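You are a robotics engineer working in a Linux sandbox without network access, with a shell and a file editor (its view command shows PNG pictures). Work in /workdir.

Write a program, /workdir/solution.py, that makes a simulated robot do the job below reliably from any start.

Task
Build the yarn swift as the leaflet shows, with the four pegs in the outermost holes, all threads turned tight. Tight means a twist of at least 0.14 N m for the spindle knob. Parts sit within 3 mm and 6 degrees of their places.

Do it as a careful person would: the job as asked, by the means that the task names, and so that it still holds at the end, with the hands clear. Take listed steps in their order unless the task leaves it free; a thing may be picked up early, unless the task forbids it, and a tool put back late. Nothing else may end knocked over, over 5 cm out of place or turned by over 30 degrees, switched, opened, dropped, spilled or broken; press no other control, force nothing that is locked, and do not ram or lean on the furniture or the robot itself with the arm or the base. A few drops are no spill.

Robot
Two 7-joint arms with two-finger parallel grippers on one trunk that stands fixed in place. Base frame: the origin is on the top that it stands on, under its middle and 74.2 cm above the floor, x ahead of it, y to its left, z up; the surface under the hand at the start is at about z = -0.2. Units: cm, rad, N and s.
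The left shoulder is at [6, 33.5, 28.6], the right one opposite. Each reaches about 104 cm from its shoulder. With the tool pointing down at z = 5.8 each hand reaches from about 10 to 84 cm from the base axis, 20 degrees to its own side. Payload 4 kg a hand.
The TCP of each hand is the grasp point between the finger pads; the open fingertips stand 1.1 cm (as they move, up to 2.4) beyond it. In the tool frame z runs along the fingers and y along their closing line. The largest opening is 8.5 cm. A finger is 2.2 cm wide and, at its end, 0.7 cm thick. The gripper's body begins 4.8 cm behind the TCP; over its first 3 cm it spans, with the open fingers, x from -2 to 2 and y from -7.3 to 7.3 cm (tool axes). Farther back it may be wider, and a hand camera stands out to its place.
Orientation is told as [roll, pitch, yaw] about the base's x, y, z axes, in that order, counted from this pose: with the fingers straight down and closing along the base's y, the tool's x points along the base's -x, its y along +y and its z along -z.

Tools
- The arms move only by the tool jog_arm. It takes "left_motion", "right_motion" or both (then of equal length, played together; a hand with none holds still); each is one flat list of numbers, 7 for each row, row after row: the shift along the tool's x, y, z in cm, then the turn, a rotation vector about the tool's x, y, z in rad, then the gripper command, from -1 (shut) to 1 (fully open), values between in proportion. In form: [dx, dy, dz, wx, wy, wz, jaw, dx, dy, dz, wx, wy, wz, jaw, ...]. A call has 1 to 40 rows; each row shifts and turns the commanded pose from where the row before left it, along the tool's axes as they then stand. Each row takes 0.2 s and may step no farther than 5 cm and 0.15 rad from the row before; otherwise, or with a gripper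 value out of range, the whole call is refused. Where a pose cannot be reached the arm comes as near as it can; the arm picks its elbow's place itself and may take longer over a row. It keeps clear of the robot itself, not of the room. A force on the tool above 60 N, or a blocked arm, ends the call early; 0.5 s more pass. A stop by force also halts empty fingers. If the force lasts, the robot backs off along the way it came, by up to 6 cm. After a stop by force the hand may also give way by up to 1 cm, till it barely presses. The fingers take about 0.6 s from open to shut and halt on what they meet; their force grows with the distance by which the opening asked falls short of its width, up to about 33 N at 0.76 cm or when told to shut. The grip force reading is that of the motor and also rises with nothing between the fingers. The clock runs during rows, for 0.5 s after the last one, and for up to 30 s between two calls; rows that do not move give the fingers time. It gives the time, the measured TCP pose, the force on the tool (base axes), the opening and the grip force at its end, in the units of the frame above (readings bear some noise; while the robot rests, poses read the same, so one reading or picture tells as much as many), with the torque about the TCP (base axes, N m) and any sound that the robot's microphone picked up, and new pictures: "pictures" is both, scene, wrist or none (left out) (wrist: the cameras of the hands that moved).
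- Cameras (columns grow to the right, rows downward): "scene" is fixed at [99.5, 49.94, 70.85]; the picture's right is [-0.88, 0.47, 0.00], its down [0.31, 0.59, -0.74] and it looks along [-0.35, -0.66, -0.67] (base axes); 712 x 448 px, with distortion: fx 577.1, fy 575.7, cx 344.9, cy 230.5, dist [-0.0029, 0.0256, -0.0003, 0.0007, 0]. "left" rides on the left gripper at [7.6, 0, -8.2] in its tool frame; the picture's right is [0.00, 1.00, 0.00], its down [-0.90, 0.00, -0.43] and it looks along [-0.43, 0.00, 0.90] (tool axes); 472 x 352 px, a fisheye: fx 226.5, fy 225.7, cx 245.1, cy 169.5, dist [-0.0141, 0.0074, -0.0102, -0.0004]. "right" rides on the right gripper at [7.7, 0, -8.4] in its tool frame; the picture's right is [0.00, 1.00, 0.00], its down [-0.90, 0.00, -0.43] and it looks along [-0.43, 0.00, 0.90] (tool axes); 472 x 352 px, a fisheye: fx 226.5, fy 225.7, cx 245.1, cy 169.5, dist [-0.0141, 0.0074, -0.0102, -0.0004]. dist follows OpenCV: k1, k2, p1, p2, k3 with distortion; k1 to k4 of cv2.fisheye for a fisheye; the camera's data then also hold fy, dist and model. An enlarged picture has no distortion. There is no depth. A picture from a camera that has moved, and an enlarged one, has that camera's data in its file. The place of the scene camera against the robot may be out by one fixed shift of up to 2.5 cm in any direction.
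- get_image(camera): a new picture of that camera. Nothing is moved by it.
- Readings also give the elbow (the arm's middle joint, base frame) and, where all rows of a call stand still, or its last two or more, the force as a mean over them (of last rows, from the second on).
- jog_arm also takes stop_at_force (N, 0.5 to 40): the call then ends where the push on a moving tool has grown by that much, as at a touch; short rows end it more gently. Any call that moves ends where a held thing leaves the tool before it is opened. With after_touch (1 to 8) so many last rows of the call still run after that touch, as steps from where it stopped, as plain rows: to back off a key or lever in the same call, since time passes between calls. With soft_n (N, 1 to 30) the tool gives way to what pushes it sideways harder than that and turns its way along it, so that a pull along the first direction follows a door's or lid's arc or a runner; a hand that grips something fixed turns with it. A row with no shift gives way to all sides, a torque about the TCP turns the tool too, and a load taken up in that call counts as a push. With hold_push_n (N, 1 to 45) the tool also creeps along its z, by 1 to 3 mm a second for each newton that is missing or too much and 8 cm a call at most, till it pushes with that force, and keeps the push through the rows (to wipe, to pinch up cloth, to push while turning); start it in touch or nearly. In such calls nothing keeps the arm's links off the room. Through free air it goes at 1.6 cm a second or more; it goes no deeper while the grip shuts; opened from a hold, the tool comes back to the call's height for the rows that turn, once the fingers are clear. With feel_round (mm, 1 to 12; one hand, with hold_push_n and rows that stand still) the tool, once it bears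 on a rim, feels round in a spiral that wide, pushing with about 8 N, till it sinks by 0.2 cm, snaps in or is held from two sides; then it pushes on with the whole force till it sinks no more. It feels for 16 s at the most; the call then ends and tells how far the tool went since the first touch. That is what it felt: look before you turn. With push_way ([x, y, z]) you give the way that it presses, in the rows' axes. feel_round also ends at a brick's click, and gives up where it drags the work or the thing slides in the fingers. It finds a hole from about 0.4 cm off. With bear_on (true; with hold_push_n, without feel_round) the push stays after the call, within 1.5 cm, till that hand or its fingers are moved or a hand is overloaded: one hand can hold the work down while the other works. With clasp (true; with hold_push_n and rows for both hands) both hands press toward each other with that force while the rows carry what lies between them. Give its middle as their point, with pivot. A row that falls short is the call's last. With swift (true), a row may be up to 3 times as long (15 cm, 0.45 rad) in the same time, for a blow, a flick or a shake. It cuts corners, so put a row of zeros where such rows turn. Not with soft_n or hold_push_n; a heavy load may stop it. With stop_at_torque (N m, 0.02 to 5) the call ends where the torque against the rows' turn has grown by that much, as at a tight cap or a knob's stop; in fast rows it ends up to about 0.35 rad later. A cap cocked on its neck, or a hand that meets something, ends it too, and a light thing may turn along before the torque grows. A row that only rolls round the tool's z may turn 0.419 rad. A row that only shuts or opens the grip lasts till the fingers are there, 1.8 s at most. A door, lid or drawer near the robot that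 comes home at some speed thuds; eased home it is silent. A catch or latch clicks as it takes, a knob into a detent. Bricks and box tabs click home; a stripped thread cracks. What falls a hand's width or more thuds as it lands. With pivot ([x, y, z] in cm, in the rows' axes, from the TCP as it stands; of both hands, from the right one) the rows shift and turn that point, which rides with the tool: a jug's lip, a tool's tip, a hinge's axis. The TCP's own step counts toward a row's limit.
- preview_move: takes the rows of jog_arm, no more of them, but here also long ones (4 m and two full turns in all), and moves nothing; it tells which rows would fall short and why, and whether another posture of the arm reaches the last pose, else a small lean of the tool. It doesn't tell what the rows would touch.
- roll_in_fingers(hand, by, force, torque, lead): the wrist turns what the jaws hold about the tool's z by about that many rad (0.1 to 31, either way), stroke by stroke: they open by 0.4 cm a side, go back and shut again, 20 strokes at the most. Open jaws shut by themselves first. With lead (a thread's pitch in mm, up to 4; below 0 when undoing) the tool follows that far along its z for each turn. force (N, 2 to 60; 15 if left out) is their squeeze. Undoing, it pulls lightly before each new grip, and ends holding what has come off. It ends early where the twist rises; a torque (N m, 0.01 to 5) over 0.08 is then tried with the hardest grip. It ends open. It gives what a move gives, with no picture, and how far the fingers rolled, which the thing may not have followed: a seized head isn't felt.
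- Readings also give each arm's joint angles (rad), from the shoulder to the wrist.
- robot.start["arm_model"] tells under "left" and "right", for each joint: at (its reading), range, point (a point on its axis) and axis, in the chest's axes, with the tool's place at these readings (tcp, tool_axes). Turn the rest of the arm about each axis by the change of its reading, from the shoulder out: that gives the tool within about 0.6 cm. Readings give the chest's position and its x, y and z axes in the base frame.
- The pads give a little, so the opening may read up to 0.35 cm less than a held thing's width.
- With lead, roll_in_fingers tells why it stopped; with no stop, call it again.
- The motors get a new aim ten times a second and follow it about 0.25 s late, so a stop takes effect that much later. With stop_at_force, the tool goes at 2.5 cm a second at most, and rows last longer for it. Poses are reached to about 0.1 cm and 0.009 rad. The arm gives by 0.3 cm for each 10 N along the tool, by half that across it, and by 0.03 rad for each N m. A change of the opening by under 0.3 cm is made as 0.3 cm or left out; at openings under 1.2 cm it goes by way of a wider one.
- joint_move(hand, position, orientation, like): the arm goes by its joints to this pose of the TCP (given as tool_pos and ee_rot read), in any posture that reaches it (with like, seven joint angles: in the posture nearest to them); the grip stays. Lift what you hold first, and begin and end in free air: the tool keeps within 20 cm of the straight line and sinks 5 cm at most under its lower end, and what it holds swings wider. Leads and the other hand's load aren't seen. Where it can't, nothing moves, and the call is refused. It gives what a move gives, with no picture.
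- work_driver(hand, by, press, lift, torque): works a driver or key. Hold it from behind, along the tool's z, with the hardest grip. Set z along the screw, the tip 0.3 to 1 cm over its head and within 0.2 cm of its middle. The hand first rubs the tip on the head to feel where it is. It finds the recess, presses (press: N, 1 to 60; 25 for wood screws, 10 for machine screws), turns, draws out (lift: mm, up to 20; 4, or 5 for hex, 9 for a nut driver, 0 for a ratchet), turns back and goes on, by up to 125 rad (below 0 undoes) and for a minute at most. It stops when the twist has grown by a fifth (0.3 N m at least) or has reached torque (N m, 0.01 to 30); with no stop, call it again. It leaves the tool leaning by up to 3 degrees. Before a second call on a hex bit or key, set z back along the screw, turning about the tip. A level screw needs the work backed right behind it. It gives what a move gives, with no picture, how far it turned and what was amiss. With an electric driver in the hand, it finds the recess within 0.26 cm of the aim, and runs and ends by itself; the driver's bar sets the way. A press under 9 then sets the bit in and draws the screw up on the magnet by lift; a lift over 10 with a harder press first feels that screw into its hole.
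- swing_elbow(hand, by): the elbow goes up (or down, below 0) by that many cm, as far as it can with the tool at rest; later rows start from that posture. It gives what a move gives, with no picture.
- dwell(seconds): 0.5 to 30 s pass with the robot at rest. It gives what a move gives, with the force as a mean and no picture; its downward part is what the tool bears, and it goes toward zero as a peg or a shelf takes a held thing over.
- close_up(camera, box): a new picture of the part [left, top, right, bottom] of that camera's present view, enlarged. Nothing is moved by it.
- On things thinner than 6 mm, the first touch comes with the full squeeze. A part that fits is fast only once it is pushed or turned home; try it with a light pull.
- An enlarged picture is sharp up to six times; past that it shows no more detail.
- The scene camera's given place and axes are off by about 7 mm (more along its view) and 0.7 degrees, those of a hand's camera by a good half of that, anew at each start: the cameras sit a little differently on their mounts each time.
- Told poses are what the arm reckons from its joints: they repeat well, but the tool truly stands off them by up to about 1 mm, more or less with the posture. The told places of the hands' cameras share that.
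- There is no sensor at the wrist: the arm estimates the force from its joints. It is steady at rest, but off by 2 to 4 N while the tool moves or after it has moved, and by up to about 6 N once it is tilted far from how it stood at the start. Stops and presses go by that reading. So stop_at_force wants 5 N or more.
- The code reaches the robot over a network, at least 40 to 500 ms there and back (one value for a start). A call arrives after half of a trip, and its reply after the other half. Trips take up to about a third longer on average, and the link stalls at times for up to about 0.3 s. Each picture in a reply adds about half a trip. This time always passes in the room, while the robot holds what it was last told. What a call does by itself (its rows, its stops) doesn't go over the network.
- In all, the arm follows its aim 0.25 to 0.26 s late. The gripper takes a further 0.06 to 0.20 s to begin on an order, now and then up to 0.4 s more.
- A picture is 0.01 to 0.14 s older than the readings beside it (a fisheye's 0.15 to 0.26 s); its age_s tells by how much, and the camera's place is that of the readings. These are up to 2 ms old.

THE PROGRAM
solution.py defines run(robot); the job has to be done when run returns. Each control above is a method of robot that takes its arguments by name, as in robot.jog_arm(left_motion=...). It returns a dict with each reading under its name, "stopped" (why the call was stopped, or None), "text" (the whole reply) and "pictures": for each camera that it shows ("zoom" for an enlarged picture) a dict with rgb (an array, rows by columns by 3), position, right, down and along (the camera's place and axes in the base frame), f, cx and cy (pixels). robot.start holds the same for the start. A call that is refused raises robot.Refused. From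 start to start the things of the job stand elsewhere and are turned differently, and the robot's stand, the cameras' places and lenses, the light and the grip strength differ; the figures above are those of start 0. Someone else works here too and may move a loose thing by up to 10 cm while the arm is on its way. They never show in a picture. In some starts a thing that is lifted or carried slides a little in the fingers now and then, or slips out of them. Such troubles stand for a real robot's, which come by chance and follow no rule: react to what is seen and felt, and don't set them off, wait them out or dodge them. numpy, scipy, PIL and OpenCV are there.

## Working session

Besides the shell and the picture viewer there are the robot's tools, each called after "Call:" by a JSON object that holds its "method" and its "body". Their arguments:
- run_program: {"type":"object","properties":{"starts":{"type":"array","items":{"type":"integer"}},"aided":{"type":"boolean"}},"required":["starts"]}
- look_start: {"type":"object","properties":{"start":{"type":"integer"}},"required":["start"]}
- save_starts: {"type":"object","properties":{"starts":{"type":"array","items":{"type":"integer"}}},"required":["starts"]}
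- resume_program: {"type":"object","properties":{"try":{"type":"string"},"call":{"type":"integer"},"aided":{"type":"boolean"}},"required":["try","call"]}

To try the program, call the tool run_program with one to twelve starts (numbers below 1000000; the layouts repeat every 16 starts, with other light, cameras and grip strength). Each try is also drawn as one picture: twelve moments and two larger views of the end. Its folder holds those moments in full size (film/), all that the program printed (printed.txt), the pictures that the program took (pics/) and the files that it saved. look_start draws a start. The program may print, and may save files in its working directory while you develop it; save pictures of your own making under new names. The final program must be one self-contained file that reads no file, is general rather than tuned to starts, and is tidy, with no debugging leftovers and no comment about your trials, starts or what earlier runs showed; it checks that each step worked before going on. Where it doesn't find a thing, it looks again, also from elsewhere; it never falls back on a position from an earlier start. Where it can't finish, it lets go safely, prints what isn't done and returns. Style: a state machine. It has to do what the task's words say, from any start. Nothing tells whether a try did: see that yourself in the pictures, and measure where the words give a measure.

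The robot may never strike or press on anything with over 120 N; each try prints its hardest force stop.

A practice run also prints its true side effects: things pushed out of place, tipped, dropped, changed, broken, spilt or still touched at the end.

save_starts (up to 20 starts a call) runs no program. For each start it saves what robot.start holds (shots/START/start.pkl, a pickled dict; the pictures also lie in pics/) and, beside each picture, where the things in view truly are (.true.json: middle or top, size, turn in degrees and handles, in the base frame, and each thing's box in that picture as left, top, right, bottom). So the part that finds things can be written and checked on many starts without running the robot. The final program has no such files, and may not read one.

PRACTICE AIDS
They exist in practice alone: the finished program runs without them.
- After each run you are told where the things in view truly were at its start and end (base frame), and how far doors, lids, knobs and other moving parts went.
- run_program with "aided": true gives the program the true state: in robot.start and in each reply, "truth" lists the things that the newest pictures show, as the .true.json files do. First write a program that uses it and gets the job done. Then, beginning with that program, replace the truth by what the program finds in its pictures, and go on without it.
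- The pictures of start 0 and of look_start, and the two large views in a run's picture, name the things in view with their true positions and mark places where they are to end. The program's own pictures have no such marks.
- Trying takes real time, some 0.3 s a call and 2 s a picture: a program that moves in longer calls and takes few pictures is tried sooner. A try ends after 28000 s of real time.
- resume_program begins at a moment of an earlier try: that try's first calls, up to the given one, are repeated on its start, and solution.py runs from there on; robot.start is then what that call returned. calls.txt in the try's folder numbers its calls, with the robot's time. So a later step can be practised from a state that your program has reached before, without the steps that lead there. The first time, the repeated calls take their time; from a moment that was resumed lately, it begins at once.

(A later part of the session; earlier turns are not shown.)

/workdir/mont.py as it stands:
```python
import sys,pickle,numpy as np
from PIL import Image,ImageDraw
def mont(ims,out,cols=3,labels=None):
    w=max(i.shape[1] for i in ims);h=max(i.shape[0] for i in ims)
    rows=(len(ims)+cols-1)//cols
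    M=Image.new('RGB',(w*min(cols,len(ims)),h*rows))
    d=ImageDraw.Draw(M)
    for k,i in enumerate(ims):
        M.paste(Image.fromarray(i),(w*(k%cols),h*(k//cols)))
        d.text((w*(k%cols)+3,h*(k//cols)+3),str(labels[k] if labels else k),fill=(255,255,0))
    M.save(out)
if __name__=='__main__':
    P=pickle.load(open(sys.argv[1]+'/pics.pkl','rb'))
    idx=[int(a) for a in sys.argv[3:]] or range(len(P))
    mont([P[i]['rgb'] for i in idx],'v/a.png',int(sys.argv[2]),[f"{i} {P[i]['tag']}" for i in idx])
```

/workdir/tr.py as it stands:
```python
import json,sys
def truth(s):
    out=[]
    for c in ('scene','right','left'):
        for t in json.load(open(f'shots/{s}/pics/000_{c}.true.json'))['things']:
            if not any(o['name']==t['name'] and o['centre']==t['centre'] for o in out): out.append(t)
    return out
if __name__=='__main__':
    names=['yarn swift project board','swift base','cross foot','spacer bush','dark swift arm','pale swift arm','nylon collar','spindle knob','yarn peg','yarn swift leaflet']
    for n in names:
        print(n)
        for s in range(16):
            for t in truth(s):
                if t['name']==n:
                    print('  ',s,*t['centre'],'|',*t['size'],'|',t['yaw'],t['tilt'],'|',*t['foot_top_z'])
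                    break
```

```bash
cd /workdir && ls && wc -l src/*.py && cat build.sh && cat src/a_head.py && cat src/g_crew.py
```

```text
__pycache__
bak
build.sh
dev
last.sh
mont.py
pics
runs
shots
solution.py
src
start0
tr.py
v
   99 src/a_head.py
  277 src/b_shapes.py
   90 src/c_view.py
   65 src/d1_calib.py
   92 src/d2_fit.py
  174 src/d3_find.py
  193 src/e_arm.py
  364 src/f_bench.py
  171 src/g_crew.py
  429 src/h_job.py
 1954 total
#!/bin/bash
# build.sh            final file
# build.sh dev [x.py] with logging (and an experiment that replaces run)
cd /workdir
cat src/*.py > solution.py
if [ "$1" = dev ]; then shift; cat "$@" dev/tail.py >> solution.py; else sed -i '/# dev$/d' solution.py; fi
python3 -m py_compile solution.py && wc -l solution.py
"""Build the yarn swift of the leaflet.

Order: cross foot, spacer bush, dark arm, pale arm, collar, knob, four pegs.

The hand cameras are calibrated on the board's felt. Parts are found in views from
above and measured by fitting their edges, both where they lie and in the fingers.
Lengths are in cm, angles in rad; a pose is a 4 x 4 matrix in the base frame.
"""
from collections import Counter
from contextlib import suppress
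from copy import copy
from dataclasses import dataclass
from functools import cached_property, lru_cache
from itertools import combinations, product

import cv2
import numpy as np
from numpy.linalg import inv as inverse
from scipy import fft
from scipy.optimize import least_squares
from scipy.spatial.transform import Rotation


class Setback(Exception):
    """A step did not work out."""


def note(*words): print(*words, file=open('notes.txt', 'a'))  # dev
# ---------------------------------------------------------------- geometry

X, Y, Z = np.eye(3)


def pose(place=(0, 0, 0), turn=(0, 0, 0)):
    """A pose from a place and a rotation vector or matrix."""
    out = np.eye(4)
    out[:3, :3] = turn if np.ndim(turn) == 2 else cv2.Rodrigues(np.array(turn, float))[0]
    out[:3, 3] = place
    return out


def apply(frame, points):
    return points @ frame[:3, :3].T + frame[:3, 3]


def shifted(frame, by):
    return pose(by) @ frame


def turn_about(point, turn):
    return pose(point, turn) @ pose(-point)


def rotvec(frame):
    return Rotation.from_matrix(frame[:3, :3]).as_rotvec()


def norm(v):
    return np.sqrt(v @ v if v.ndim == 1 else np.einsum("...i,...i", v, v))


def unit(v):
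    return v / (norm(v)[..., None] + 1e-12)


def compass(angle):
    return np.stack([np.cos(angle), np.sin(angle), np.zeros_like(angle)], -1)


def bearing(v):
    return np.arctan2(v[1], v[0])


def wrap(angle, period=2 * np.pi):
    return (angle + period / 2) % period - period / 2


def swing(a, b):
    """The shortest rotation vector that takes direction a to direction b."""
    axis = a[[1, 2, 0]] * b[[2, 0, 1]] - a[[2, 0, 1]] * b[[1, 2, 0]]
    return unit(axis) * np.arctan2(norm(axis), a @ b)


def tilt(frame):
    return np.arccos(np.clip(frame[2, 2], -1, 1))


def at_height(place, z):
    return np.array([place[0], place[1], z], float)


def tool_pose(place, heading, lean=0.0):
    """The camera side faces `heading`; the fingers lean that way from straight down."""
    ahead = compass(heading)
    x = np.cos(lean) * ahead + np.sin(lean) * Z
    z = np.sin(lean) * ahead - np.cos(lean) * Z
    return pose(place, np.column_stack([x, np.cross(z, x), z]))


# ---------------------------------------------------------------- moving and looking about

SURE = 0.3
CALIBRATION_VIEWS = ((-1.9, 0.4, 28, 12), (-1.0, -0.15, 23, 18), (0.0, 0.35, 23, 18),
                     (1.0, -0.15, 23, 18), (1.9, 0.4, 28, 26))


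class Crew:
    """Both arms at the bench. One works while the other waits aside."""

    def __init__(self, robot):
        self.arms = Arm(robot, "left"), Arm(robot, "right")
        self.active, self.bench = self.arms[1], None

    def survey(self):
        """Find the board and calibrate the cameras on it. Returns the views taken."""
        views = [arm.first_view for arm in self.arms]
        for arm in self.arms:
            arm.untangle()
            arm.go(shifted(arm.aim, max(0, 28 - arm.aim[2, 3]) * Z), tool_pose((50, 26 * arm.sign, 33), 0, 0.15))
            views.append(arm.look())
        board, _ = find_board(views, 0.5, 0.4)
        heights = []
        for number, arm in enumerate(self.arms):
            other = self.arms[1 - number]
            other.go(shifted(other.aim, max(0, 28 - other.aim[2, 3]) * Z), other.rest_pose())
            taken, along = [], X * np.sign(board.pose[1, 0]) * arm.sign
            for twist, lean, distance, offset in CALIBRATION_VIEWS:
                tool = arm.viewpoint(apply(board.pose, offset * along), distance, twist * arm.sign, lean)
                arm.go(shifted(tool, max(0, 16 - tool[2, 3]) * Z))
                taken.append(arm.look())
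            arm.fix, height = calibrate(taken, board)
            for view in views[number:4:2]:
                view.pose = view.told @ arm.fix
            views += taken
            heights.append(height)
        self.bench = Bench(*find_board(views, np.mean(heights), 0.0))
        return views

    def travel(self, arm, goal):
        """Take a hand and its load to a pose, over whatever is in the way."""
        if arm is not self.active:
            self.travel(self.active, self.active.rest_pose())
            self.active = arm
        relief, hull = self.bench.relief(), arm.hull()
        step, margin = (2.0, 1.2) if arm.load else (3.0, 2.0)
        path = [arm.aim] + arm.route(arm.aim, [goal], step)
        straight = np.array([tool[2, 3] for tool in path])
        needed = straight + [relief.lift(apply(tool, hull), margin, 0.8 * margin) for tool in path]
        needed = np.maximum(needed, straight.min() if arm.load else straight)
        needed[[0, -1]] = np.maximum(needed, straight)[[0, -1]]
        apart = np.abs(np.subtract.outer(*[np.arange(len(path))] * 2))
        rises = np.max(needed - step * np.maximum(apart - 1, 0), axis=1) - straight
        path = [shifted(tool, rise * Z) for tool, rise in zip(path, rises)]
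        if not arm.load and arm.opening < WIDE_OPEN:
            arm.go(path.pop(0))
            arm.opening = WIDE_OPEN
        arm.cruise([*path, goal])

    def vantage(self, point, distance):
        """The arm and pose that suit a look at a point from above. A hand with a load does its own looking."""
        relief, options = self.bench.relief(), []
        hulls = {arm: arm.hull() for arm in ([self.active] if self.active.load else self.arms)}
        for arm, twist, lean in product(hulls, np.linspace(-2, 2, 9), (0.1, 0.35, 0.6)):
            tool = arm.viewpoint(point, distance, twist, lean)
            ends = [tool @ pose(side * Y) for side in (-5, 5)]
            rise = max(0, *[relief.lift(apply(end, hulls[arm]), 2.0, 1.6) for end in ends])
            tool = shifted(tool, rise * Z)
            slant = norm(unit((tool @ arm.mount)[:3, 3] - point)[:2])
            effort = 0.15 * abs(twist - arm.roll) + 0.6 * (arm is not self.active)
            strain = max(arm.strain(shifted(end, rise * Z)) for end in ends)
            options.append((min(strain, 99) + 5 * slant ** 2 + rise / 5 + effort, arm, tool))
        return min(options, key=lambda option: option[0])[1:]

    def overlook(self, point):
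        arm, tool = self.vantage(point, 27)
        self.travel(arm, tool)
        return arm.look()

    def close_ups(self, body):
        """Two enlarged pictures of a body from above."""
        arm, tool = self.vantage(body.middle, 17 + 0.45 * body.shape.half.max())
        views = []
        for side in (-5, 5):
            self.travel(arm, tool @ pose(side * Y))
            views.append(arm.close_up(body.skin, 2.0))
        return views

    def lookouts(self):
        board = self.bench.board
        return [apply(board.pose, board.shape.half * (x, y * np.sign(board.pose[0, 1]), 0))
                for y in (0.6, -0.4) for x in (-0.7, -0.25, 0.2, 0.65)]

    def candidates(self, name, views):
        """Where the views seem to show a part, anywhere on or near the board."""
        bench, kind = self.bench, kind_of(name)
        found = sightings(kind, bench.kit[kind], views, bench.ground(name, bench.board.place, 52, 28), bench.around(name))
        return [guess for guess in found[:3] if guess.support > 0.75 * SURE]

    def inspect(self, name, guess):
        """Measure a part in close-ups of where it is thought to be. Returns whether it is there."""
        kind, reach, others = kind_of(name), guess.shape.half.max() + 5, self.bench.around(name)
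        for _ in range(2):
            views = self.close_ups(guess)
            found = [measure(kind, guess, views, others, (0.5,))]
            if name in PEGS and found[0].support < SURE:
                found = [likeliest(measure(kind, body, views, others, (0.5,)) for body in leanings(guess))]
            found += sightings(kind, guess.shape, views, self.bench.ground(name, guess.middle, reach, reach), others, 2)[:2]
            if name == "knob":
                found = [right_way_round(body, views, guess) for body in found]
            body = likeliest(measure(kind, body, views, others, (0.3, 0.15)) for body in found)
            note("inspect", name, guess.middle, round(guess.support, 2), "->", body.middle, round(tilt(body.pose), 2), round(body.support, 2))  # dev
            in_full_view, guess = norm((body.middle - guess.middle)[:2]) < 1.8, body
            if in_full_view or body.support < 0.6 * SURE:
                break
        if body.support > SURE:
            self.bench.parts[name] = self.bench.settled(body)
        return body.support > SURE

    def locate(self, name, views=()):
        """Find a part: where it was last or the views show it, then afresh. Returns whether it did."""
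        lookouts, tried = self.lookouts(), []
        for guess in self.candidates(name, views)[:1] if views else [self.bench.parts[name]]:
            if self.inspect(name, guess):
                return True
            lookouts = [guess.middle] + sorted(lookouts, key=lambda point: norm(point - guess.middle))
        views = []
        for lookout in lookouts:
            views.append(self.overlook(lookout))
            for guess in self.candidates(name, views):
                if all(norm(guess.middle - place) > 2 for place in tried):
                    if self.inspect(name, guess):
                        return True
                    tried.append(guess.middle)
        return False

    def motion(self, names, views):
        """These parts of the swift as one body, whose pose is how the views show it to have moved."""
        bench = self.bench
        body, others, axis = bench.joined(names), bench.without(*names), pose(bench.axis)
        yaws = np.linspace(-0.72, 0.72, 17) if len(names) > 1 else np.linspace(-1.53, 1.53, 35)
        best = likeliest(fit(body.at(turn_about(axis[:3, 3], yaw * Z)), views, (0.6, 0.6, 0), 0.05 * Z, others, axis)
                         for yaw in yaws)
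        best = fit(best, views, (0.2, 0.2, 0), 0.02 * Z, others, best.pose @ axis)
        note("swift", names[0], apply(best.pose, axis[:3, 3]), round(np.degrees(rotvec(best.pose)[2]), 1), round(best.support, 2))  # dev
        return best

    def locate_swift(self):
        """Measure where the swift stands, and how its feet and its arms are turned."""
        bench = self.bench
        stand = [name for name in bench.fitted if name not in bench.cross]
        for _ in range(3):
            views, seen = self.close_ups(bench.joined(stand + bench.cross[:2])), False
            for names in filter(None, (bench.cross, stand)):
                found = self.motion([name for name in names if name not in PEGS], views)
                if found.support > (0.55 if seen else 0.85) * SURE:
                    bench.displace(names, turn_about(bench.axis, rotvec(found.pose)))
                if found.support > 0.85 * SURE:
                    bench.displace(bench.fitted, pose(apply(found.pose, bench.axis) - bench.axis))
                    seen = True
            if seen:
                return
            topmost = (["base"] + bench.cross[:2])[-1]
            before = bench.parts[topmost]
            if not self.locate(topmost):
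                break
            shift, bench.parts[topmost] = bench.parts[topmost].place - before.place, before
            bench.displace(bench.fitted, pose(at_height(shift, 0)))
        raise Setback("the swift can't be made out")
```

```bash
cd /workdir && cat src/h_job.py
```

```text
# ---------------------------------------------------------------- the job

MOST_TRIES = 14
SNUG, TIGHT = 0.12, 0.22
WRIST_RANGE = 2.3


def way_out(tool):
    """The most upward direction in which the fingers can leave a part."""
    return unit(Z - tool[2, 1] * tool[:3, 1])


class Job:
    """The state machine. Each state does one step, checks it and returns the next state.

    `name` is the part in work and `goal` the pose that it is to end in. `drift` is the motion
    from there to where the hand's camera sees that pose.
    """

    def __init__(self, robot):
        self.robot, self.crew, self.tries = robot, Crew(robot), Counter()
        self.name, self.views = "board", []
        self.bench = self.plan = self.goal = self.drift = None

    def run(self):
        state = self.survey
        while state and self.tries[self.name] < MOST_TRIES:
            try:
                self.robot.tag = f"{state.__name__} {self.name}"; note("==", len(self.robot.log), self.robot.tag); _S[len(self.robot.log)] = self.robot.tag, snapshot(self)  # dev
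                state = state()
            except (Setback, self.robot.Refused) as trouble:
                print(f"{self.name}: {trouble}")
                note("SETBACK", trouble)  # dev
                self.tries[self.name] += 1
                state = self.recover
        if state:
            self.give_up()

    # ---- states

    def survey(self):
        self.views = self.crew.survey()
        self.bench = self.crew.bench
        for peg, place in zip(PEGS, self.bench.rack_places()):
            self.bench.parts[peg] = Body(self.bench.kit["peg"], place)
        return self.take_stock

    def take_stock(self):
        self.views += [self.crew.overlook(point) for point in self.crew.lookouts()[:3]]
        for self.name in ("pale arm", "dark arm", "base", "cross foot", "collar", "bush", "knob"):
            if self.name not in self.bench.parts and not self.crew.locate(self.name, self.views):
                raise Setback("it is nowhere in sight")
        self.views = []
        return self.choose

    def choose(self):
        """Find the next part of the leaflet, or one that lies in its way."""
        self.crew.locate_swift()
        if not self.left_to_do():
            return self.review
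        due = self.left_to_do()[0]
        self.name = next((name for name in self.bench.in_the_way(due) if self.tries[name] < MOST_TRIES / 3), due)
        return self.devise if self.crew.locate(self.name) else self.uncover

    def uncover(self):
        """A part that can't be seen may lie under the cross."""
        self.tries[self.name] += 1
        self.plan = cheapest(plan_turn(self.crew.arms, self.bench, angle) for angle in (0.5, -0.5))
        if not self.plan:
            raise Setback("it is nowhere in sight")
        return self.turn_cross

    def devise(self):
        """Plan the part's move. The cross is kept as in the leaflet, unless it hinders that."""
        arms, bench, due = self.crew.arms, self.bench, self.name == self.left_to_do()[0]
        for angle in (bench.turn_home(), 0, 0.4, -0.4, 0.8, -0.8):
            turn = plan_turn(arms, bench, angle)
            move = (turn or angle == 0) and plan_for(arms, bench.with_cross_turned(angle), self.name, due)
            if move:
                self.plan = turn or move
                note("plan", self.name, round(angle, 2), self.plan.arm.side, self.plan.final, round(self.plan.cost, 1), self.plan.pick[:3, 3], self.plan.put[:3, 3])  # dev
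                return self.turn_cross if turn else self.reach
        self.plan = plan_drag(arms, bench, self.name)
        if not self.plan:
            raise Setback("it can't be gripped where it is")
        return self.drag

    def turn_cross(self):
        plan, axis = self.plan, self.bench.axis
        arm, turn = plan.arm, rotvec(plan.put @ inverse(plan.pick))
        self.hover()
        self.descend()
        arm.move(opening=0)
        arm.go(*[turn_about(axis, share * turn) @ plan.pick for share in np.linspace(0, 1, 20)], stop_at_force=10)
        arm.move(opening=plan.opening)
        self.bench.displace(self.bench.cross, turn_about(axis, turn))
        self.tries[self.name] += 1
        return self.choose

    def drag(self):
        arm, way = self.plan.arm, (self.plan.put - self.plan.pick)[:3, 3]
        self.hover()
        self.descend()
        if arm.move(shifted(arm.aim, -1.2 * Z), step=0.1, stop_at_force=5):
            note("drag", (arm.tool - self.plan.pick)[:3, 3], arm.force, way)  # dev
            arm.move(shifted(arm.aim, way), step=0.2, rest=1, hold_push_n=6)
        note("dragged", (arm.tool - self.plan.pick)[:3, 3], arm.force)  # dev
        arm.go(shifted(arm.aim, 2 * Z), step=0.4)
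        self.tries[self.name] += 1
        return self.choose

    def reach(self):
        """Bring the open hand over the part, and see that it still lies there."""
        plan, body = self.plan, self.bench.parts[self.name]
        self.hover()
        turn = 0.3 / body.shape.half.max() * (isinstance(body.shape, Bar) or tilt(body.pose) > 0.2)
        seen = fit(body, [self.arm.look()], (0.4, 0.4, 0), turn * Z, self.bench.without(self.name), pose(body.middle))
        note("reach", seen.middle - body.middle, round(seen.support, 2))  # dev
        if seen.support < 0.8 * SURE or norm(seen.middle - body.middle) > 0.5:
            raise Setback("it is no longer where it was")
        plan.pick = seen.pose @ inverse(body.pose) @ plan.pick
        self.bench.parts[self.name] = seen
        return self.grip

    def grip(self):
        arm, plan, body = self.arm, self.plan, self.bench.parts[self.name]
        self.descend()
        arm.move(opening=0)
        arm.load = self.bench.parts.pop(self.name).at(inverse(plan.pick) @ body.pose)
        self.goal, self.drift = plan.put @ arm.load.pose, pose()
        self.feel_load()
        off_goal = at_height((body.pose - self.goal)[:3, 3], 0)
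        if self.name == "knob" and plan.final and norm(off_goal) < 0.5:
            self.drift = pose(off_goal)
            return self.screw_on
        arm.go(shifted(arm.aim, (0.6 - body.shape.bottom) * way_out(plan.pick)), step=0.5)
        self.feel_load()
        return self.align if plan.final else self.lay_down

    def lay_down(self):
        arm = self.arm
        self.crew.travel(arm, self.over(2.0))
        arm.load = self.load_in([arm.close_up(self.held.middle, 8.0)])
        arm.go(self.over(2.0))
        arm.move(self.over(0.0), step=0.25, stop_at_force=6)
        self.let_go()
        self.tries[self.name] += 1
        return self.choose

    def align(self):
        """Measure the held part and its seat in the same pictures, taken from either side."""
        arm, views, since_slide = self.arm, [], 0
        near_side = np.copysign(SIDESTEP, (inverse(self.over(0.0)) @ arm.aim)[1, 3])
        for side in (near_side, -near_side):
            self.crew.travel(arm, self.over(self.clearance() + 1.1) @ pose(side * Y))
            self.feel_load()
            views.append(arm.close_up([self.mouth(), self.held.place, apply(self.held.pose, arm.load.shape.top * Z)], 3.0))
            seen = self.load_in(views[-1:])
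            if norm(seen.place - arm.load.place) > 0.5:
                arm.load, since_slide = seen, len(views) - 1
        arm.load, self.drift = self.load_in(views[since_slide:]), self.drift_in(views)
        if arm.strain(self.over(self.clearance())) == np.inf:
            raise Setback("it has slid too far in the fingers")
        return self.enter

    def enter(self):
        """Start the part on the spindle or in its hole, and see that nothing was pushed aside by that."""
        arm, before = self.arm, self.arm.load
        touch = self.clearance() - before.shape.half[2] * (isinstance(before.shape, Bar) and before.shape.notch < 0)
        arm.go(self.over(self.clearance() + 1.0), step=2.0)
        arm.go(self.over(touch + 0.5), step=1.0)
        arm.move(self.over(touch - 0.9), step=0.15, stop_at_force=6)
        self.feel_load()
        depth = touch - self.height()
        note("enter depth", round(depth, 2), (arm.tool - self.over(0))[:2, 3], arm.force)  # dev
        if self.name == "knob":
            return self.screw_on if depth > 0.2 else self.lift_off
        views = [arm.close_up([self.mouth(), self.held.middle], 4.0)]
        seen = self.load_in(views)
        depth -= norm(seen.place - before.place)
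        if self.name in PEGS:
            host = self.bench.host(self.name, self.goal).at(self.drift)
            depth += (fit(host, views, (0.1, 0.1, 0.6), 0, self.bench.without(*ARMS)).place - host.place)[2]
        note("net depth", round(depth, 2))  # dev
        if depth > 0.45:
            return self.lower
        arm.load = seen
        return self.lift_off

    def lower(self):
        for _ in range(2):
            self.arm.move(self.over(0.0 if self.name in PEGS else -0.15), step=0.25, stop_at_force=7)
            self.feel_load()
            note("lower", (self.arm.tool - self.over(0))[:3, 3], self.arm.force)  # dev
            if self.height() < 0.6:
                self.let_go()
                return self.check
        return self.lift_off

    def lift_off(self):
        """The part didn't go on: take it off for another try."""
        self.arm.go(shifted(self.arm.aim, (self.clearance() + 1.2 - self.height()) * Z), step=0.8)
        if self.tries[self.name] % 3 == 2:
            raise Setback("it doesn't go on in this grip")
        self.tries[self.name] += 1
        return self.align

    def screw_on(self):
        """Turn the knob down stroke by stroke, until it has twice stood up to a twist."""
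        arm, axis, torque = self.arm, self.mouth(), 0.0
        place, wound_up = at_height(axis, self.over(0.0)[2, 3]), bearing(axis - arm.shoulder) + WRIST_RANGE
        self.bench.parts["knob"], arm.load = arm.load.at(self.goal), None
        for _ in range(40):
            # Bearing down keeps the swift from turning along on the felt.
            snug = torque > SNUG
            if not snug:
                arm.screw(axis, arm.twist(arm.aim) + WRIST_RANGE, 0.135, 9, stop_at_torque=0.19)
            arm.screw(axis, 0.13, 0.04, 11)
            # The torque reading has an offset, which shows once the fingers are open.
            torque = arm.steady_torque()
            note("stroke", round(arm.twist(arm.aim), 2), round(arm.roll, 2), arm.tool[:3, 3] - place, arm.gap)  # dev
            arm.move(opening=self.plan.opening)
            torque -= arm.steady_torque()
            note("torque", round(torque, 2))  # dev
            if snug and torque > TIGHT:
                self.crew.locate_swift()
                self.goal = self.bench.parts["knob"].pose = self.bench.seats("knob")[0]
                return self.check
            # While the wrist has room the pads go back into the same flutes, else it winds back.
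            room = arm.twist(arm.aim) + WRIST_RANGE + 0.7 * (torque > SNUG)
            grip = tool_pose(place, split(arm.aim)[0] if room > 0.3 else wound_up)
            # Bearing down has left the commanded pose too low, so that is set right at a height.
            arm.go(shifted(arm.aim, Z), shifted(grip, Z))
            arm.aim = arm.tool
            arm.go(grip)
            arm.move(opening=0)
            if arm.gap < grip_width(self.bench.kit["knob"]) - 0.6:
                raise Setback("it is no longer on the spindle")
        raise Setback("it doesn't get tight")

    def check(self):
        """See that the part sits in its place."""
        bench, name, body = self.bench, self.name, self.bench.parts[self.name]
        views = self.crew.close_ups(body)
        seen = seat = body.at(self.host_in(views).pose @ self.goal)
        for doubt in (0.7, 0.15):
            seen = fit(seen, views, (0.05, 0.05, doubt), 0.03 * doubt * Z, bench.without(name))
        note("check", seen.middle - seat.middle, round(colour_match(kind_of(name), seen, views), 2), round(seen.support, 2))  # dev
        if seen.support * colour_match(kind_of(name), seen, views) < 0.7 * SURE:
            raise Setback("it isn't in its place")
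        if seen.place[2] > max(seat.place[2], body.place[2]) + 0.3:
            bench.parts[name] = seen
            raise Setback("it doesn't sit right")
        bench.fitted.append(name)
        return self.choose

    def recover(self):
        """Take stock of the hand after a setback."""
        arm = self.arm
        if arm.load and self.holding():
            return self.replan
        if arm.load:
            over_seat = self.plan.final and norm((self.held.pose - self.goal)[:2, 3]) < 0.6
            if not over_seat:
                self.goal = shifted(self.held.pose, (self.bench.board.place[2] - self.held.skin[:, 2].min()) * Z)
            self.let_go()
            return self.check if over_seat and self.name != "knob" else self.choose
        if arm.opening == 0:
            arm.move(opening=self.plan.opening)
        arm.untangle()
        return self.survey if not self.bench else self.take_stock if self.views else self.choose

    def replan(self):
        """Find a new way for a part that is still held: to its place or, for a new grip, aside."""
        arm, bench, name = self.arm, self.bench, self.name
        self.crew.locate_swift()
        persist = self.plan.final and self.tries[name] % 3 > 0
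        for final in (True,) * persist + (False,) + (True,) * self.plan.final:
            for goal in bench.seats(name) if final else bench.lay_bys(name):
                ends = [goal @ turn for turn in symmetries(name, arm.load.shape)]
                _, best, opening = best_stance(arm, [shifted(end, 0.25 * Z) for end in ends], inverse(arm.load.pose),
                                               bench.relief(), grip_width(arm.load.shape), leeway(final))
                if best is not None:
                    self.goal, self.drift, self.plan.final, self.plan.opening = ends[best], pose(), final, opening
                    return self.align if final else self.lay_down
        return self.set_down

    def set_down(self):
        """Put the part on whatever is under it."""
        self.arm.move(shifted(self.arm.aim, -20 * Z), step=0.5, stop_at_force=6)
        self.goal = self.held.pose
        self.let_go()
        return self.choose

    def review(self):
        """See that the cross stands as in the leaflet, and that all pegs are still in it."""
        bench = self.bench
        self.name, self.plan = "cross", plan_turn(self.crew.arms, bench, bench.turn_home())
        if self.plan and self.tries[self.name] < 2:
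            return self.turn_cross
        for name in PEGS:
            seat = bench.parts[name]
            if not self.crew.inspect(name, seat) or norm((bench.parts[name].middle - seat.middle)[:2]) > 1.5:
                bench.fitted.remove(name)
                raise Setback(f"{name} has come out")
        return self.finish

    def finish(self):
        self.crew.travel(self.arm, self.arm.rest_pose())
        print("The swift is built.")
        return None

    def give_up(self):
        """Say what is left, put down what is held and take the hand away."""
        arm, troubles = self.arm, suppress(Setback, self.robot.Refused)
        print("Not done: " + ", ".join(self.left_to_do() or ["the last check"]))
        with troubles:
            if arm.load and self.holding():
                self.plan.final = False
                self.replan()()
        with troubles:
            if arm.load and self.holding():
                self.set_down()
            arm.move(opening=max(arm.opening, arm.gap + 1.5))
            arm.move(shifted(arm.aim, max(0, 26 - arm.aim[2, 3]) * Z))

    # ---- what the states share

    @property
    def arm(self):
        return self.crew.active

    @property
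    def held(self):
        """The held part in the base frame."""
        return self.arm.load.at(self.arm.tool @ self.arm.load.pose)

    def left_to_do(self):
        return [name for name in (*STACK, *PEGS) if not self.bench or name not in self.bench.fitted]

    def hover(self):
        """Bring the open hand over the plan's first pose."""
        plan = self.plan
        hand = np.vstack([*hand_skin(WIDE_OPEN), *hand_skin(plan.opening)])
        rise = self.bench.relief().lift(apply(plan.pick, hand), 2.0, 1.6)
        self.crew.travel(plan.arm, shifted(plan.pick, rise * way_out(plan.pick)))

    def descend(self):
        arm, pick, up = self.arm, self.plan.pick, way_out(self.plan.pick)
        arm.go(shifted(pick, (arm.aim - pick)[:3, 3] @ up * up), opening=self.plan.opening)
        arm.move(pick, step=0.5, rest=3, stop_at_force=10)
        if norm((arm.tool - pick)[:3, 3]) > 0.4:
            raise Setback("the fingers didn't get down to it")

    def over(self, height):
        """The tool's pose with the held part that high over its goal."""
        return shifted(self.drift @ self.goal @ inverse(self.arm.load.pose), height * Z)

    def height(self):
        return (self.arm.tool - self.over(0.0))[2, 3]

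    def mouth(self):
        """Where the part has to go on or in: the spindle's tip, or the top of a peg's hole."""
        tip = apply(self.bench.parts["base"].pose, self.bench.kit["spindle"].top * Z)
        return apply(self.drift, self.goal[:3, 3] if self.name in PEGS else tip)

    def clearance(self):
        """How high over its goal the held part is clear of that."""
        return self.mouth()[2] - self.arm.load.at(self.drift @ self.goal).skin[:, 2].min()

    def holding(self):
        return -0.45 < self.arm.gap - grip_width(self.arm.load.shape) < 0.9

    def feel_load(self):
        if not self.holding():
            raise Setback("it isn't in the fingers")

    def let_go(self):
        self.arm.move(opening=max(self.plan.opening, self.arm.gap + 0.7, 2 * self.arm.load.shape.half[1] + 0.5))
        self.bench.parts[self.name], self.arm.load = self.arm.load.at(self.goal), None

    def load_in(self, views):
        """The held part as the views show it. It can slide along the pads and turn between them."""
        before, views = self.arm.load, [view.in_hand() for view in views]
        fingers, pinch = finger_bodies(grip_width(before.shape) + 0.06), pose(1.5 * Z, swing(Z, -self.arm.tool[2, :3]))

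        def settle(start, sideways, downward):
            load = fit(start, views, (sideways, 0.1, downward), (0.01, downward / 4, 0.01), fingers, pinch)
            return fit(load, views, (0.15, 0.1, 0.15), (0.01, 0.04, 0.01), fingers, pinch)

        found = [settle(before, *doubts) for doubts in ((0.15, 0.15), (0.02, 0.6), (0.6, 0.6))]
        if likeliest(found).support < SURE:
            found += [settle(before.at(pinch @ pose((x, 0, z), turn * Y) @ inverse(pinch) @ before.pose), 0.4, 0.4)
                      for x, z, turn in product((-1, 0, 1), (0, 1), (-0.4, -0.2, 0, 0.2, 0.4))]
        load = max(found, key=lambda body: body.support / (1 + 0.3 * min(norm(body.middle - before.middle), 1)))
        note("load", load.place - before.place, rotvec(load.pose @ inverse(before.pose)), round(load.support, 2))  # dev
        return load if load.support > 0.7 * SURE else before

    def host_in(self, views):
        """What the part goes onto, as one body whose pose is how the views show it to have moved."""
        host, about = self.bench.host(self.name, self.goal), pose(self.mouth())
        others = [body for body in self.bench.without() if body not in host.shape.bodies]
        for doubt in (0.5, 0.15):
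            host = fit(host, views, (doubt, doubt, 0.2), doubt / 15 * Z, others, host.pose @ about)
        note("host", apply(host.pose, about[:3, 3]) - about[:3, 3], rotvec(host.pose), round(host.support, 2))  # dev
        if host.support < 0.7 * SURE:
            raise Setback("its seat isn't where it was")
        return host

    def drift_in(self, views):
        """How far the views show the goal to be from where it was thought to be."""
        bench, host = self.bench, self.host_in(views)
        if self.name in PEGS:
            return host.pose
        spindle = Body(bench.kit["spindle"], host.pose @ bench.parts["base"].pose)
        axis = fit(spindle, views, 0.06, 0, [host]).place
        note("tip", axis - spindle.place)  # dev
        drift = shifted(host.pose, axis - spindle.place)
        if self.name != "pale arm":
            return drift
        dark = fit(bench.joined(["dark arm"]).at(drift), views, 0.15, 0.03 * Z, about=pose(axis))
        note("dark", rotvec(dark.pose @ inverse(drift)), round(dark.support, 2))  # dev
        if dark.support < 0.8 * SURE:
            raise Setback("the dark arm has turned")
        return turn_about(axis, rotvec(dark.pose @ inverse(drift))) @ drift


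def run(robot):
    Job(robot).run()
```

```bash
cd /workdir && cat dev/common.py && ls runs | tail -15 && grep -n "review\|SETBACK\|inspect peg" runs/036_start81/notes.txt | tail -30
```

```text
import glob,pickle,sys,time,json
import numpy as np
sys.path.insert(0,'/workdir')
np.set_printoptions(precision=3,suppress=True,linewidth=170)
for f in sorted(glob.glob('/workdir/src/*.py')):
    exec(compile(open(f).read(),f,'exec'),globals())
from mont import mont
from tr import truth
from PIL import Image
def rpose(r,h): return pose(r[h+'_tool_pos'],Rotation.from_euler('xyz',r[h+'_ee_rot']).as_matrix()@np.diag([-1.,1,-1]))
def u8(x): return np.clip(x,0,255).astype(np.uint8)
def things(t): return t['things'] if isinstance(t,dict) else t
def load(run,fix=None):
    """views of a logged run"""
    start,log=pickle.load(open(glob.glob(f'/workdir/runs/{run}')[0]+'/log.pkl','rb'))
    out=[];last=start;tr=start.get('truth')
    for i,(name,kw,r,tag) in enumerate([('start',{},start,'start')]+log):
        if 'left_tool_pos' in r: last=r
        tr=r.get('truth',tr)
        for k,p in r.get('pictures',{}).items():
            h=kw['camera'] if k=='zoom' else k
            if h=='scene': continue
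            v=View(p,fix[h] if fix else np.eye(4),rpose(last,h),last[h+'_finger_gap']); v.side=h; v.tag=tag; v.truth=tr and things(tr); v.call=i
            out.append(v)
    return out
def tboard(T):
    b=[t for t in T if 'project' in t['name']][0]; z=[t for t in T if t['name']=='swift base'][0]['foot_top_z'][0]
    return pose(at_height(b['centre'],z),Z*np.radians(b['yaw'])),b['size'][0]/82
def draw(v,bodies,others=(),k=1,crop=None):
    im=cv2.resize(u8(v.rgb),None,fx=k,fy=k,interpolation=cv2.INTER_CUBIC); allp=[]
    for b in bodies:
        p,_=edges_in_sight(b,v,[o for o in list(others)+list(bodies) if o is not b])
        for q in v.project(p)[0]:
            q=((q+.5)*k-.5).round().astype(int); allp.append(q); im[max(q[1]-1,0):q[1]+1,max(q[0]-1,0):q[0]+1]=(0,255,0)
    if crop and allp:
        c=np.clip(np.mean(allp,0).astype(int),crop//2,np.array(im.shape[1::-1])-crop//2); im=im[c[1]-crop//2:c[1]+crop//2,c[0]-crop//2:c[0]+crop//2]
    return im
NAMES={'swift base':'base','cross foot':'cross foot','spacer bush':'bush','dark swift arm':'dark arm','pale swift arm':'pale arm','nylon collar':'collar','spindle knob':'knob','yarn peg':'peg'}
def tbody(t,K):
    sh=K[NAMES[t['name']]]; return Body(sh,pose(np.array(t['centre'])-sh.middle*(4.6 if 'base' in t['name'] else 1),Z*np.radians(t['yaw'])))
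def calibrated(run,st):
    V=load(run); B,s=tboard(truth(st)); K=kit(s); fix={}
    for h in('left','right'): fix[h],z=calibrate([v for v in V if v.side==h and v.tag=='survey'],Body(K['board'],B))
    return load(run,fix),B,s
def note(*w): print(*w)
def surveyed(run):
    fix,B,s=pickle.load(open('/workdir/dev/cal.pkl','rb'))[run]
    return load(run,fix),B,s
def mosaic(V,frame,hx,hy,step=.1):
    pts=grid(frame,hx,hy,step); acc=0;w=1e-9
    for v in V:
        im,ok=v.from_above(pts); k=(ok*v.merit(pts)**6)[...,None]; acc=acc+k*im; w=w+k
    return u8(acc/w)[::-1]
def ran(run):
    fix,B,s=pickle.load(open(glob.glob(f'/workdir/runs/{run}')[0]+'/cal.pkl','rb'))
    return load(run,fix),B,s
def calls(run,a=0,b=None):
    start,log=pickle.load(open(glob.glob(f'/workdir/runs/{run}')[0]+'/log.pkl','rb'))
    for i,(n,kw,r,tag) in list(enumerate(log,1))[a:b]:
        if 'time_s' not in r or n in('close_up','get_image'): continue
        h=kw.get('hand') or ('left' if 'left_motion' in kw else 'right' if 'right_motion' in kw else h)
        print(i,n[:4],h[0],len(kw.get(h+'_motion',[]))//7,r['time_s'],r[h+'_tool_pos'],r[h+'_finger_gap'],r[h+'_force'],np.round(r[h+'_joint angles'],1),(r['stopped'] or '')[:50],tag if isinstance(tag,str) else '')
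def rlog(run): return pickle.load(open(glob.glob(f'/workdir/runs/{run}')[0]+'/log.pkl','rb'))[1]
def tdict(r): return {NAMES[t['name']]:t for t in things(r.get('truth') or []) if t['name'] in NAMES}
sys.path.insert(0,'/workdir/dev')
from snap import Replay
@lru_cache(1)
def _log(run): d='/workdir/runs/'+run; return pickle.load(open(d+'/log.pkl','rb')),pickle.load(open(d+'/snap.pkl','rb'))
def steps(run,word): return [i for i,(t,_) in _log(run)[1].items() if t.startswith(word)]
def job_at(run,i):
    """the job as it was before the step that began at call i, and that step's views"""
    (start,log),S=_log(run); tag,s=S[i]; j=Job(Replay(start,log,i)); b=j.bench=j.crew.bench=Bench(Body(kit(s['scale'])['board'],s['board']),s['scale'])
    b.parts={n:Body(b.kit[kind_of(n)],p) for n,p in s['parts'].items()}; b.fitted=list(s['fitted']); A={a.side:a for a in j.crew.arms}
    for h in A: vars(A[h]).update(s['arms'][h])
    j.crew.active=A[s['active']]; j.name,j.goal,j.drift=s['name'],s['goal'],s.get('drift',pose())
    if s['plan']: j.plan=Plan(**dict(s['plan'],arm=A[s['plan']['arm']]))
    if s['load'] is not None: j.arm.load=Body(b.kit[kind_of(j.name)],s['load']); b.parts.pop(j.name,None)
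    V=[]; end=min([k for k in S if k>i]+[len(log)]); last=start
    for k,(n,kw,r,_) in enumerate(log[:end]):
        if 'left_tool_pos' in r: last=r
        if k>=i and n in('close_up','get_image'):
            h=kw['camera']; v=View(list(r['pictures'].values())[0],A[h].fix,rpose(last,h),last[h+'_finger_gap'],A[h].load); v.truth=things(r.get('truth') or []); v.side=h; V.append(v)
    return j,V
def sheet(ims,cols,size=None,f='/workdir/v/a.png'):
    ims=[cv2.resize(i,(size,size),interpolation=cv2.INTER_AREA) for i in ims] if size else list(ims); ims+=[ims[0]*0]*(-len(ims)%cols)
    Image.fromarray(np.vstack([np.hstack(ims[i:i+cols]) for i in range(0,len(ims),cols)])).save(f)
def changes(run,a=0,b=None,tol=.5):
    last={}
    for i,(n,kw,r,tag) in list(enumerate(rlog(run),1))[:b]:
        out=[]
        for t in things(r.get('truth') or []):
            k=t['name']; 
            if 'peg' in k: continue
            v=np.r_[t['centre'],t['yaw']/10,t['tilt']/10] if 'yaw' in t else np.array(t['centre'])
            if k not in last or norm(v-last[k])>tol:
                if k in last: out.append(f"{k} {t['centre']} y{t.get('yaw')} t{t.get('tilt')}")
                last[k]=v
        if out and i>=a: print(i,tag,r.get('time_s'),*out)
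def marked(x,v,oth,half=330,k=2):
    im=cv2.resize(u8(v.rgb),None,fx=k,fy=k,interpolation=cv2.INTER_CUBIC); e=edge_evidence(x,v,oth,.15)
    if e is None: return im[:2*half,:2*half]
    p,ac,pc,off,st=e; m=(st*np.exp(-.5*off**2/(.017**2+(.6/pc[:,None])**2))).max(1); P=(v.project(p)[0]+.5)*k-.5
    for q,w in zip(P,m): cv2.circle(im,tuple(q.round().astype(int)),2,(int(255*(1-w)),int(255*w),255*int(w<.3)),-1)
    c=np.clip(P.mean(0).astype(int),half,np.array(im.shape[1::-1])-half); return im[c[1]-half:c[1]+half,c[0]-half:c[0]+half]
035_start69
035_start70
035_start71
035_start72
035_start74
036_start105
036_start75
036_start76
036_start77
036_start80
036_start81
036_start87
036_start88
036_start90
036_start93
209:inspect peg 1 [48.974 33.92   5.902] 0.0 -> [49.028 33.947  5.917] 0.0 0.54
232:inspect peg 2 [55.542 33.464  5.902] 0.0 -> [55.588 33.462  5.88 ] 0.0 0.42
255:inspect peg 3 [62.11  33.009  5.902] 0.0 -> [62.175 33.001  5.907] 0.0 0.47
278:inspect peg 4 [68.678 32.554  5.902] 0.0 -> [68.749 32.564  5.902] 0.0 0.6
301:== 464 review peg 4
302:inspect peg 1 [64.676 -2.909 10.416] 0.0 -> [64.537 -3.08  10.4  ] 0.0 0.35
303:inspect peg 2 [42.294  5.592 10.416] 0.0 -> [35.897 -2.984  0.437] 1.6 0.41
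304:inspect peg 2 [35.897 -2.984  0.437] 0.41 -> [36.504 -3.621 -0.719] 1.6 0.13
305:SETBACK peg 2 has come out
310:inspect peg 2 [42.294  5.592 10.416] 0.0 -> [36.361 -2.986  0.472] 1.65 0.4
311:inspect peg 2 [36.361 -2.986  0.472] 0.4 -> [36.678 -2.439  1.207] 1.38 0.17
312:inspect peg 2 [41.979  6.036  7.184] 0.35 -> [42.193  5.501  8.112] 0.27 0.2
313:inspect peg 2 [52.218 12.278  2.343] 0.25 -> [52.891 11.711  2.303] 1.82 0.08
314:inspect peg 2 [81.816 24.44   4.462] 0.32 -> [78.973 25.245  0.075] 1.51 0.13
315:inspect peg 2 [54.373 34.106  4.029] 0.26 -> [55.297 33.609  5.51 ] 1.45 0.16
317:SETBACK it is nowhere in sight
322:inspect peg 2 [42.294  5.592 10.416] 0.0 -> [42.108  5.458 10.406] 0.0 0.6
345:== 557 review peg 2
346:inspect peg 1 [64.533 -3.203 10.4  ] 0.0 -> [64.524 -3.127 10.448] 0.0 0.64
347:inspect peg 2 [42.244  5.35  10.416] 0.0 -> [42.047  5.255 10.468] 0.0 0.51
348:inspect peg 3 [73.053 19.395 10.416] 0.0 -> [72.932 19.335 10.433] 0.0 0.62
349:inspect peg 4 [50.626 27.777 10.416] 0.0 -> [50.52  27.718 10.494] 0.0 0.6
```

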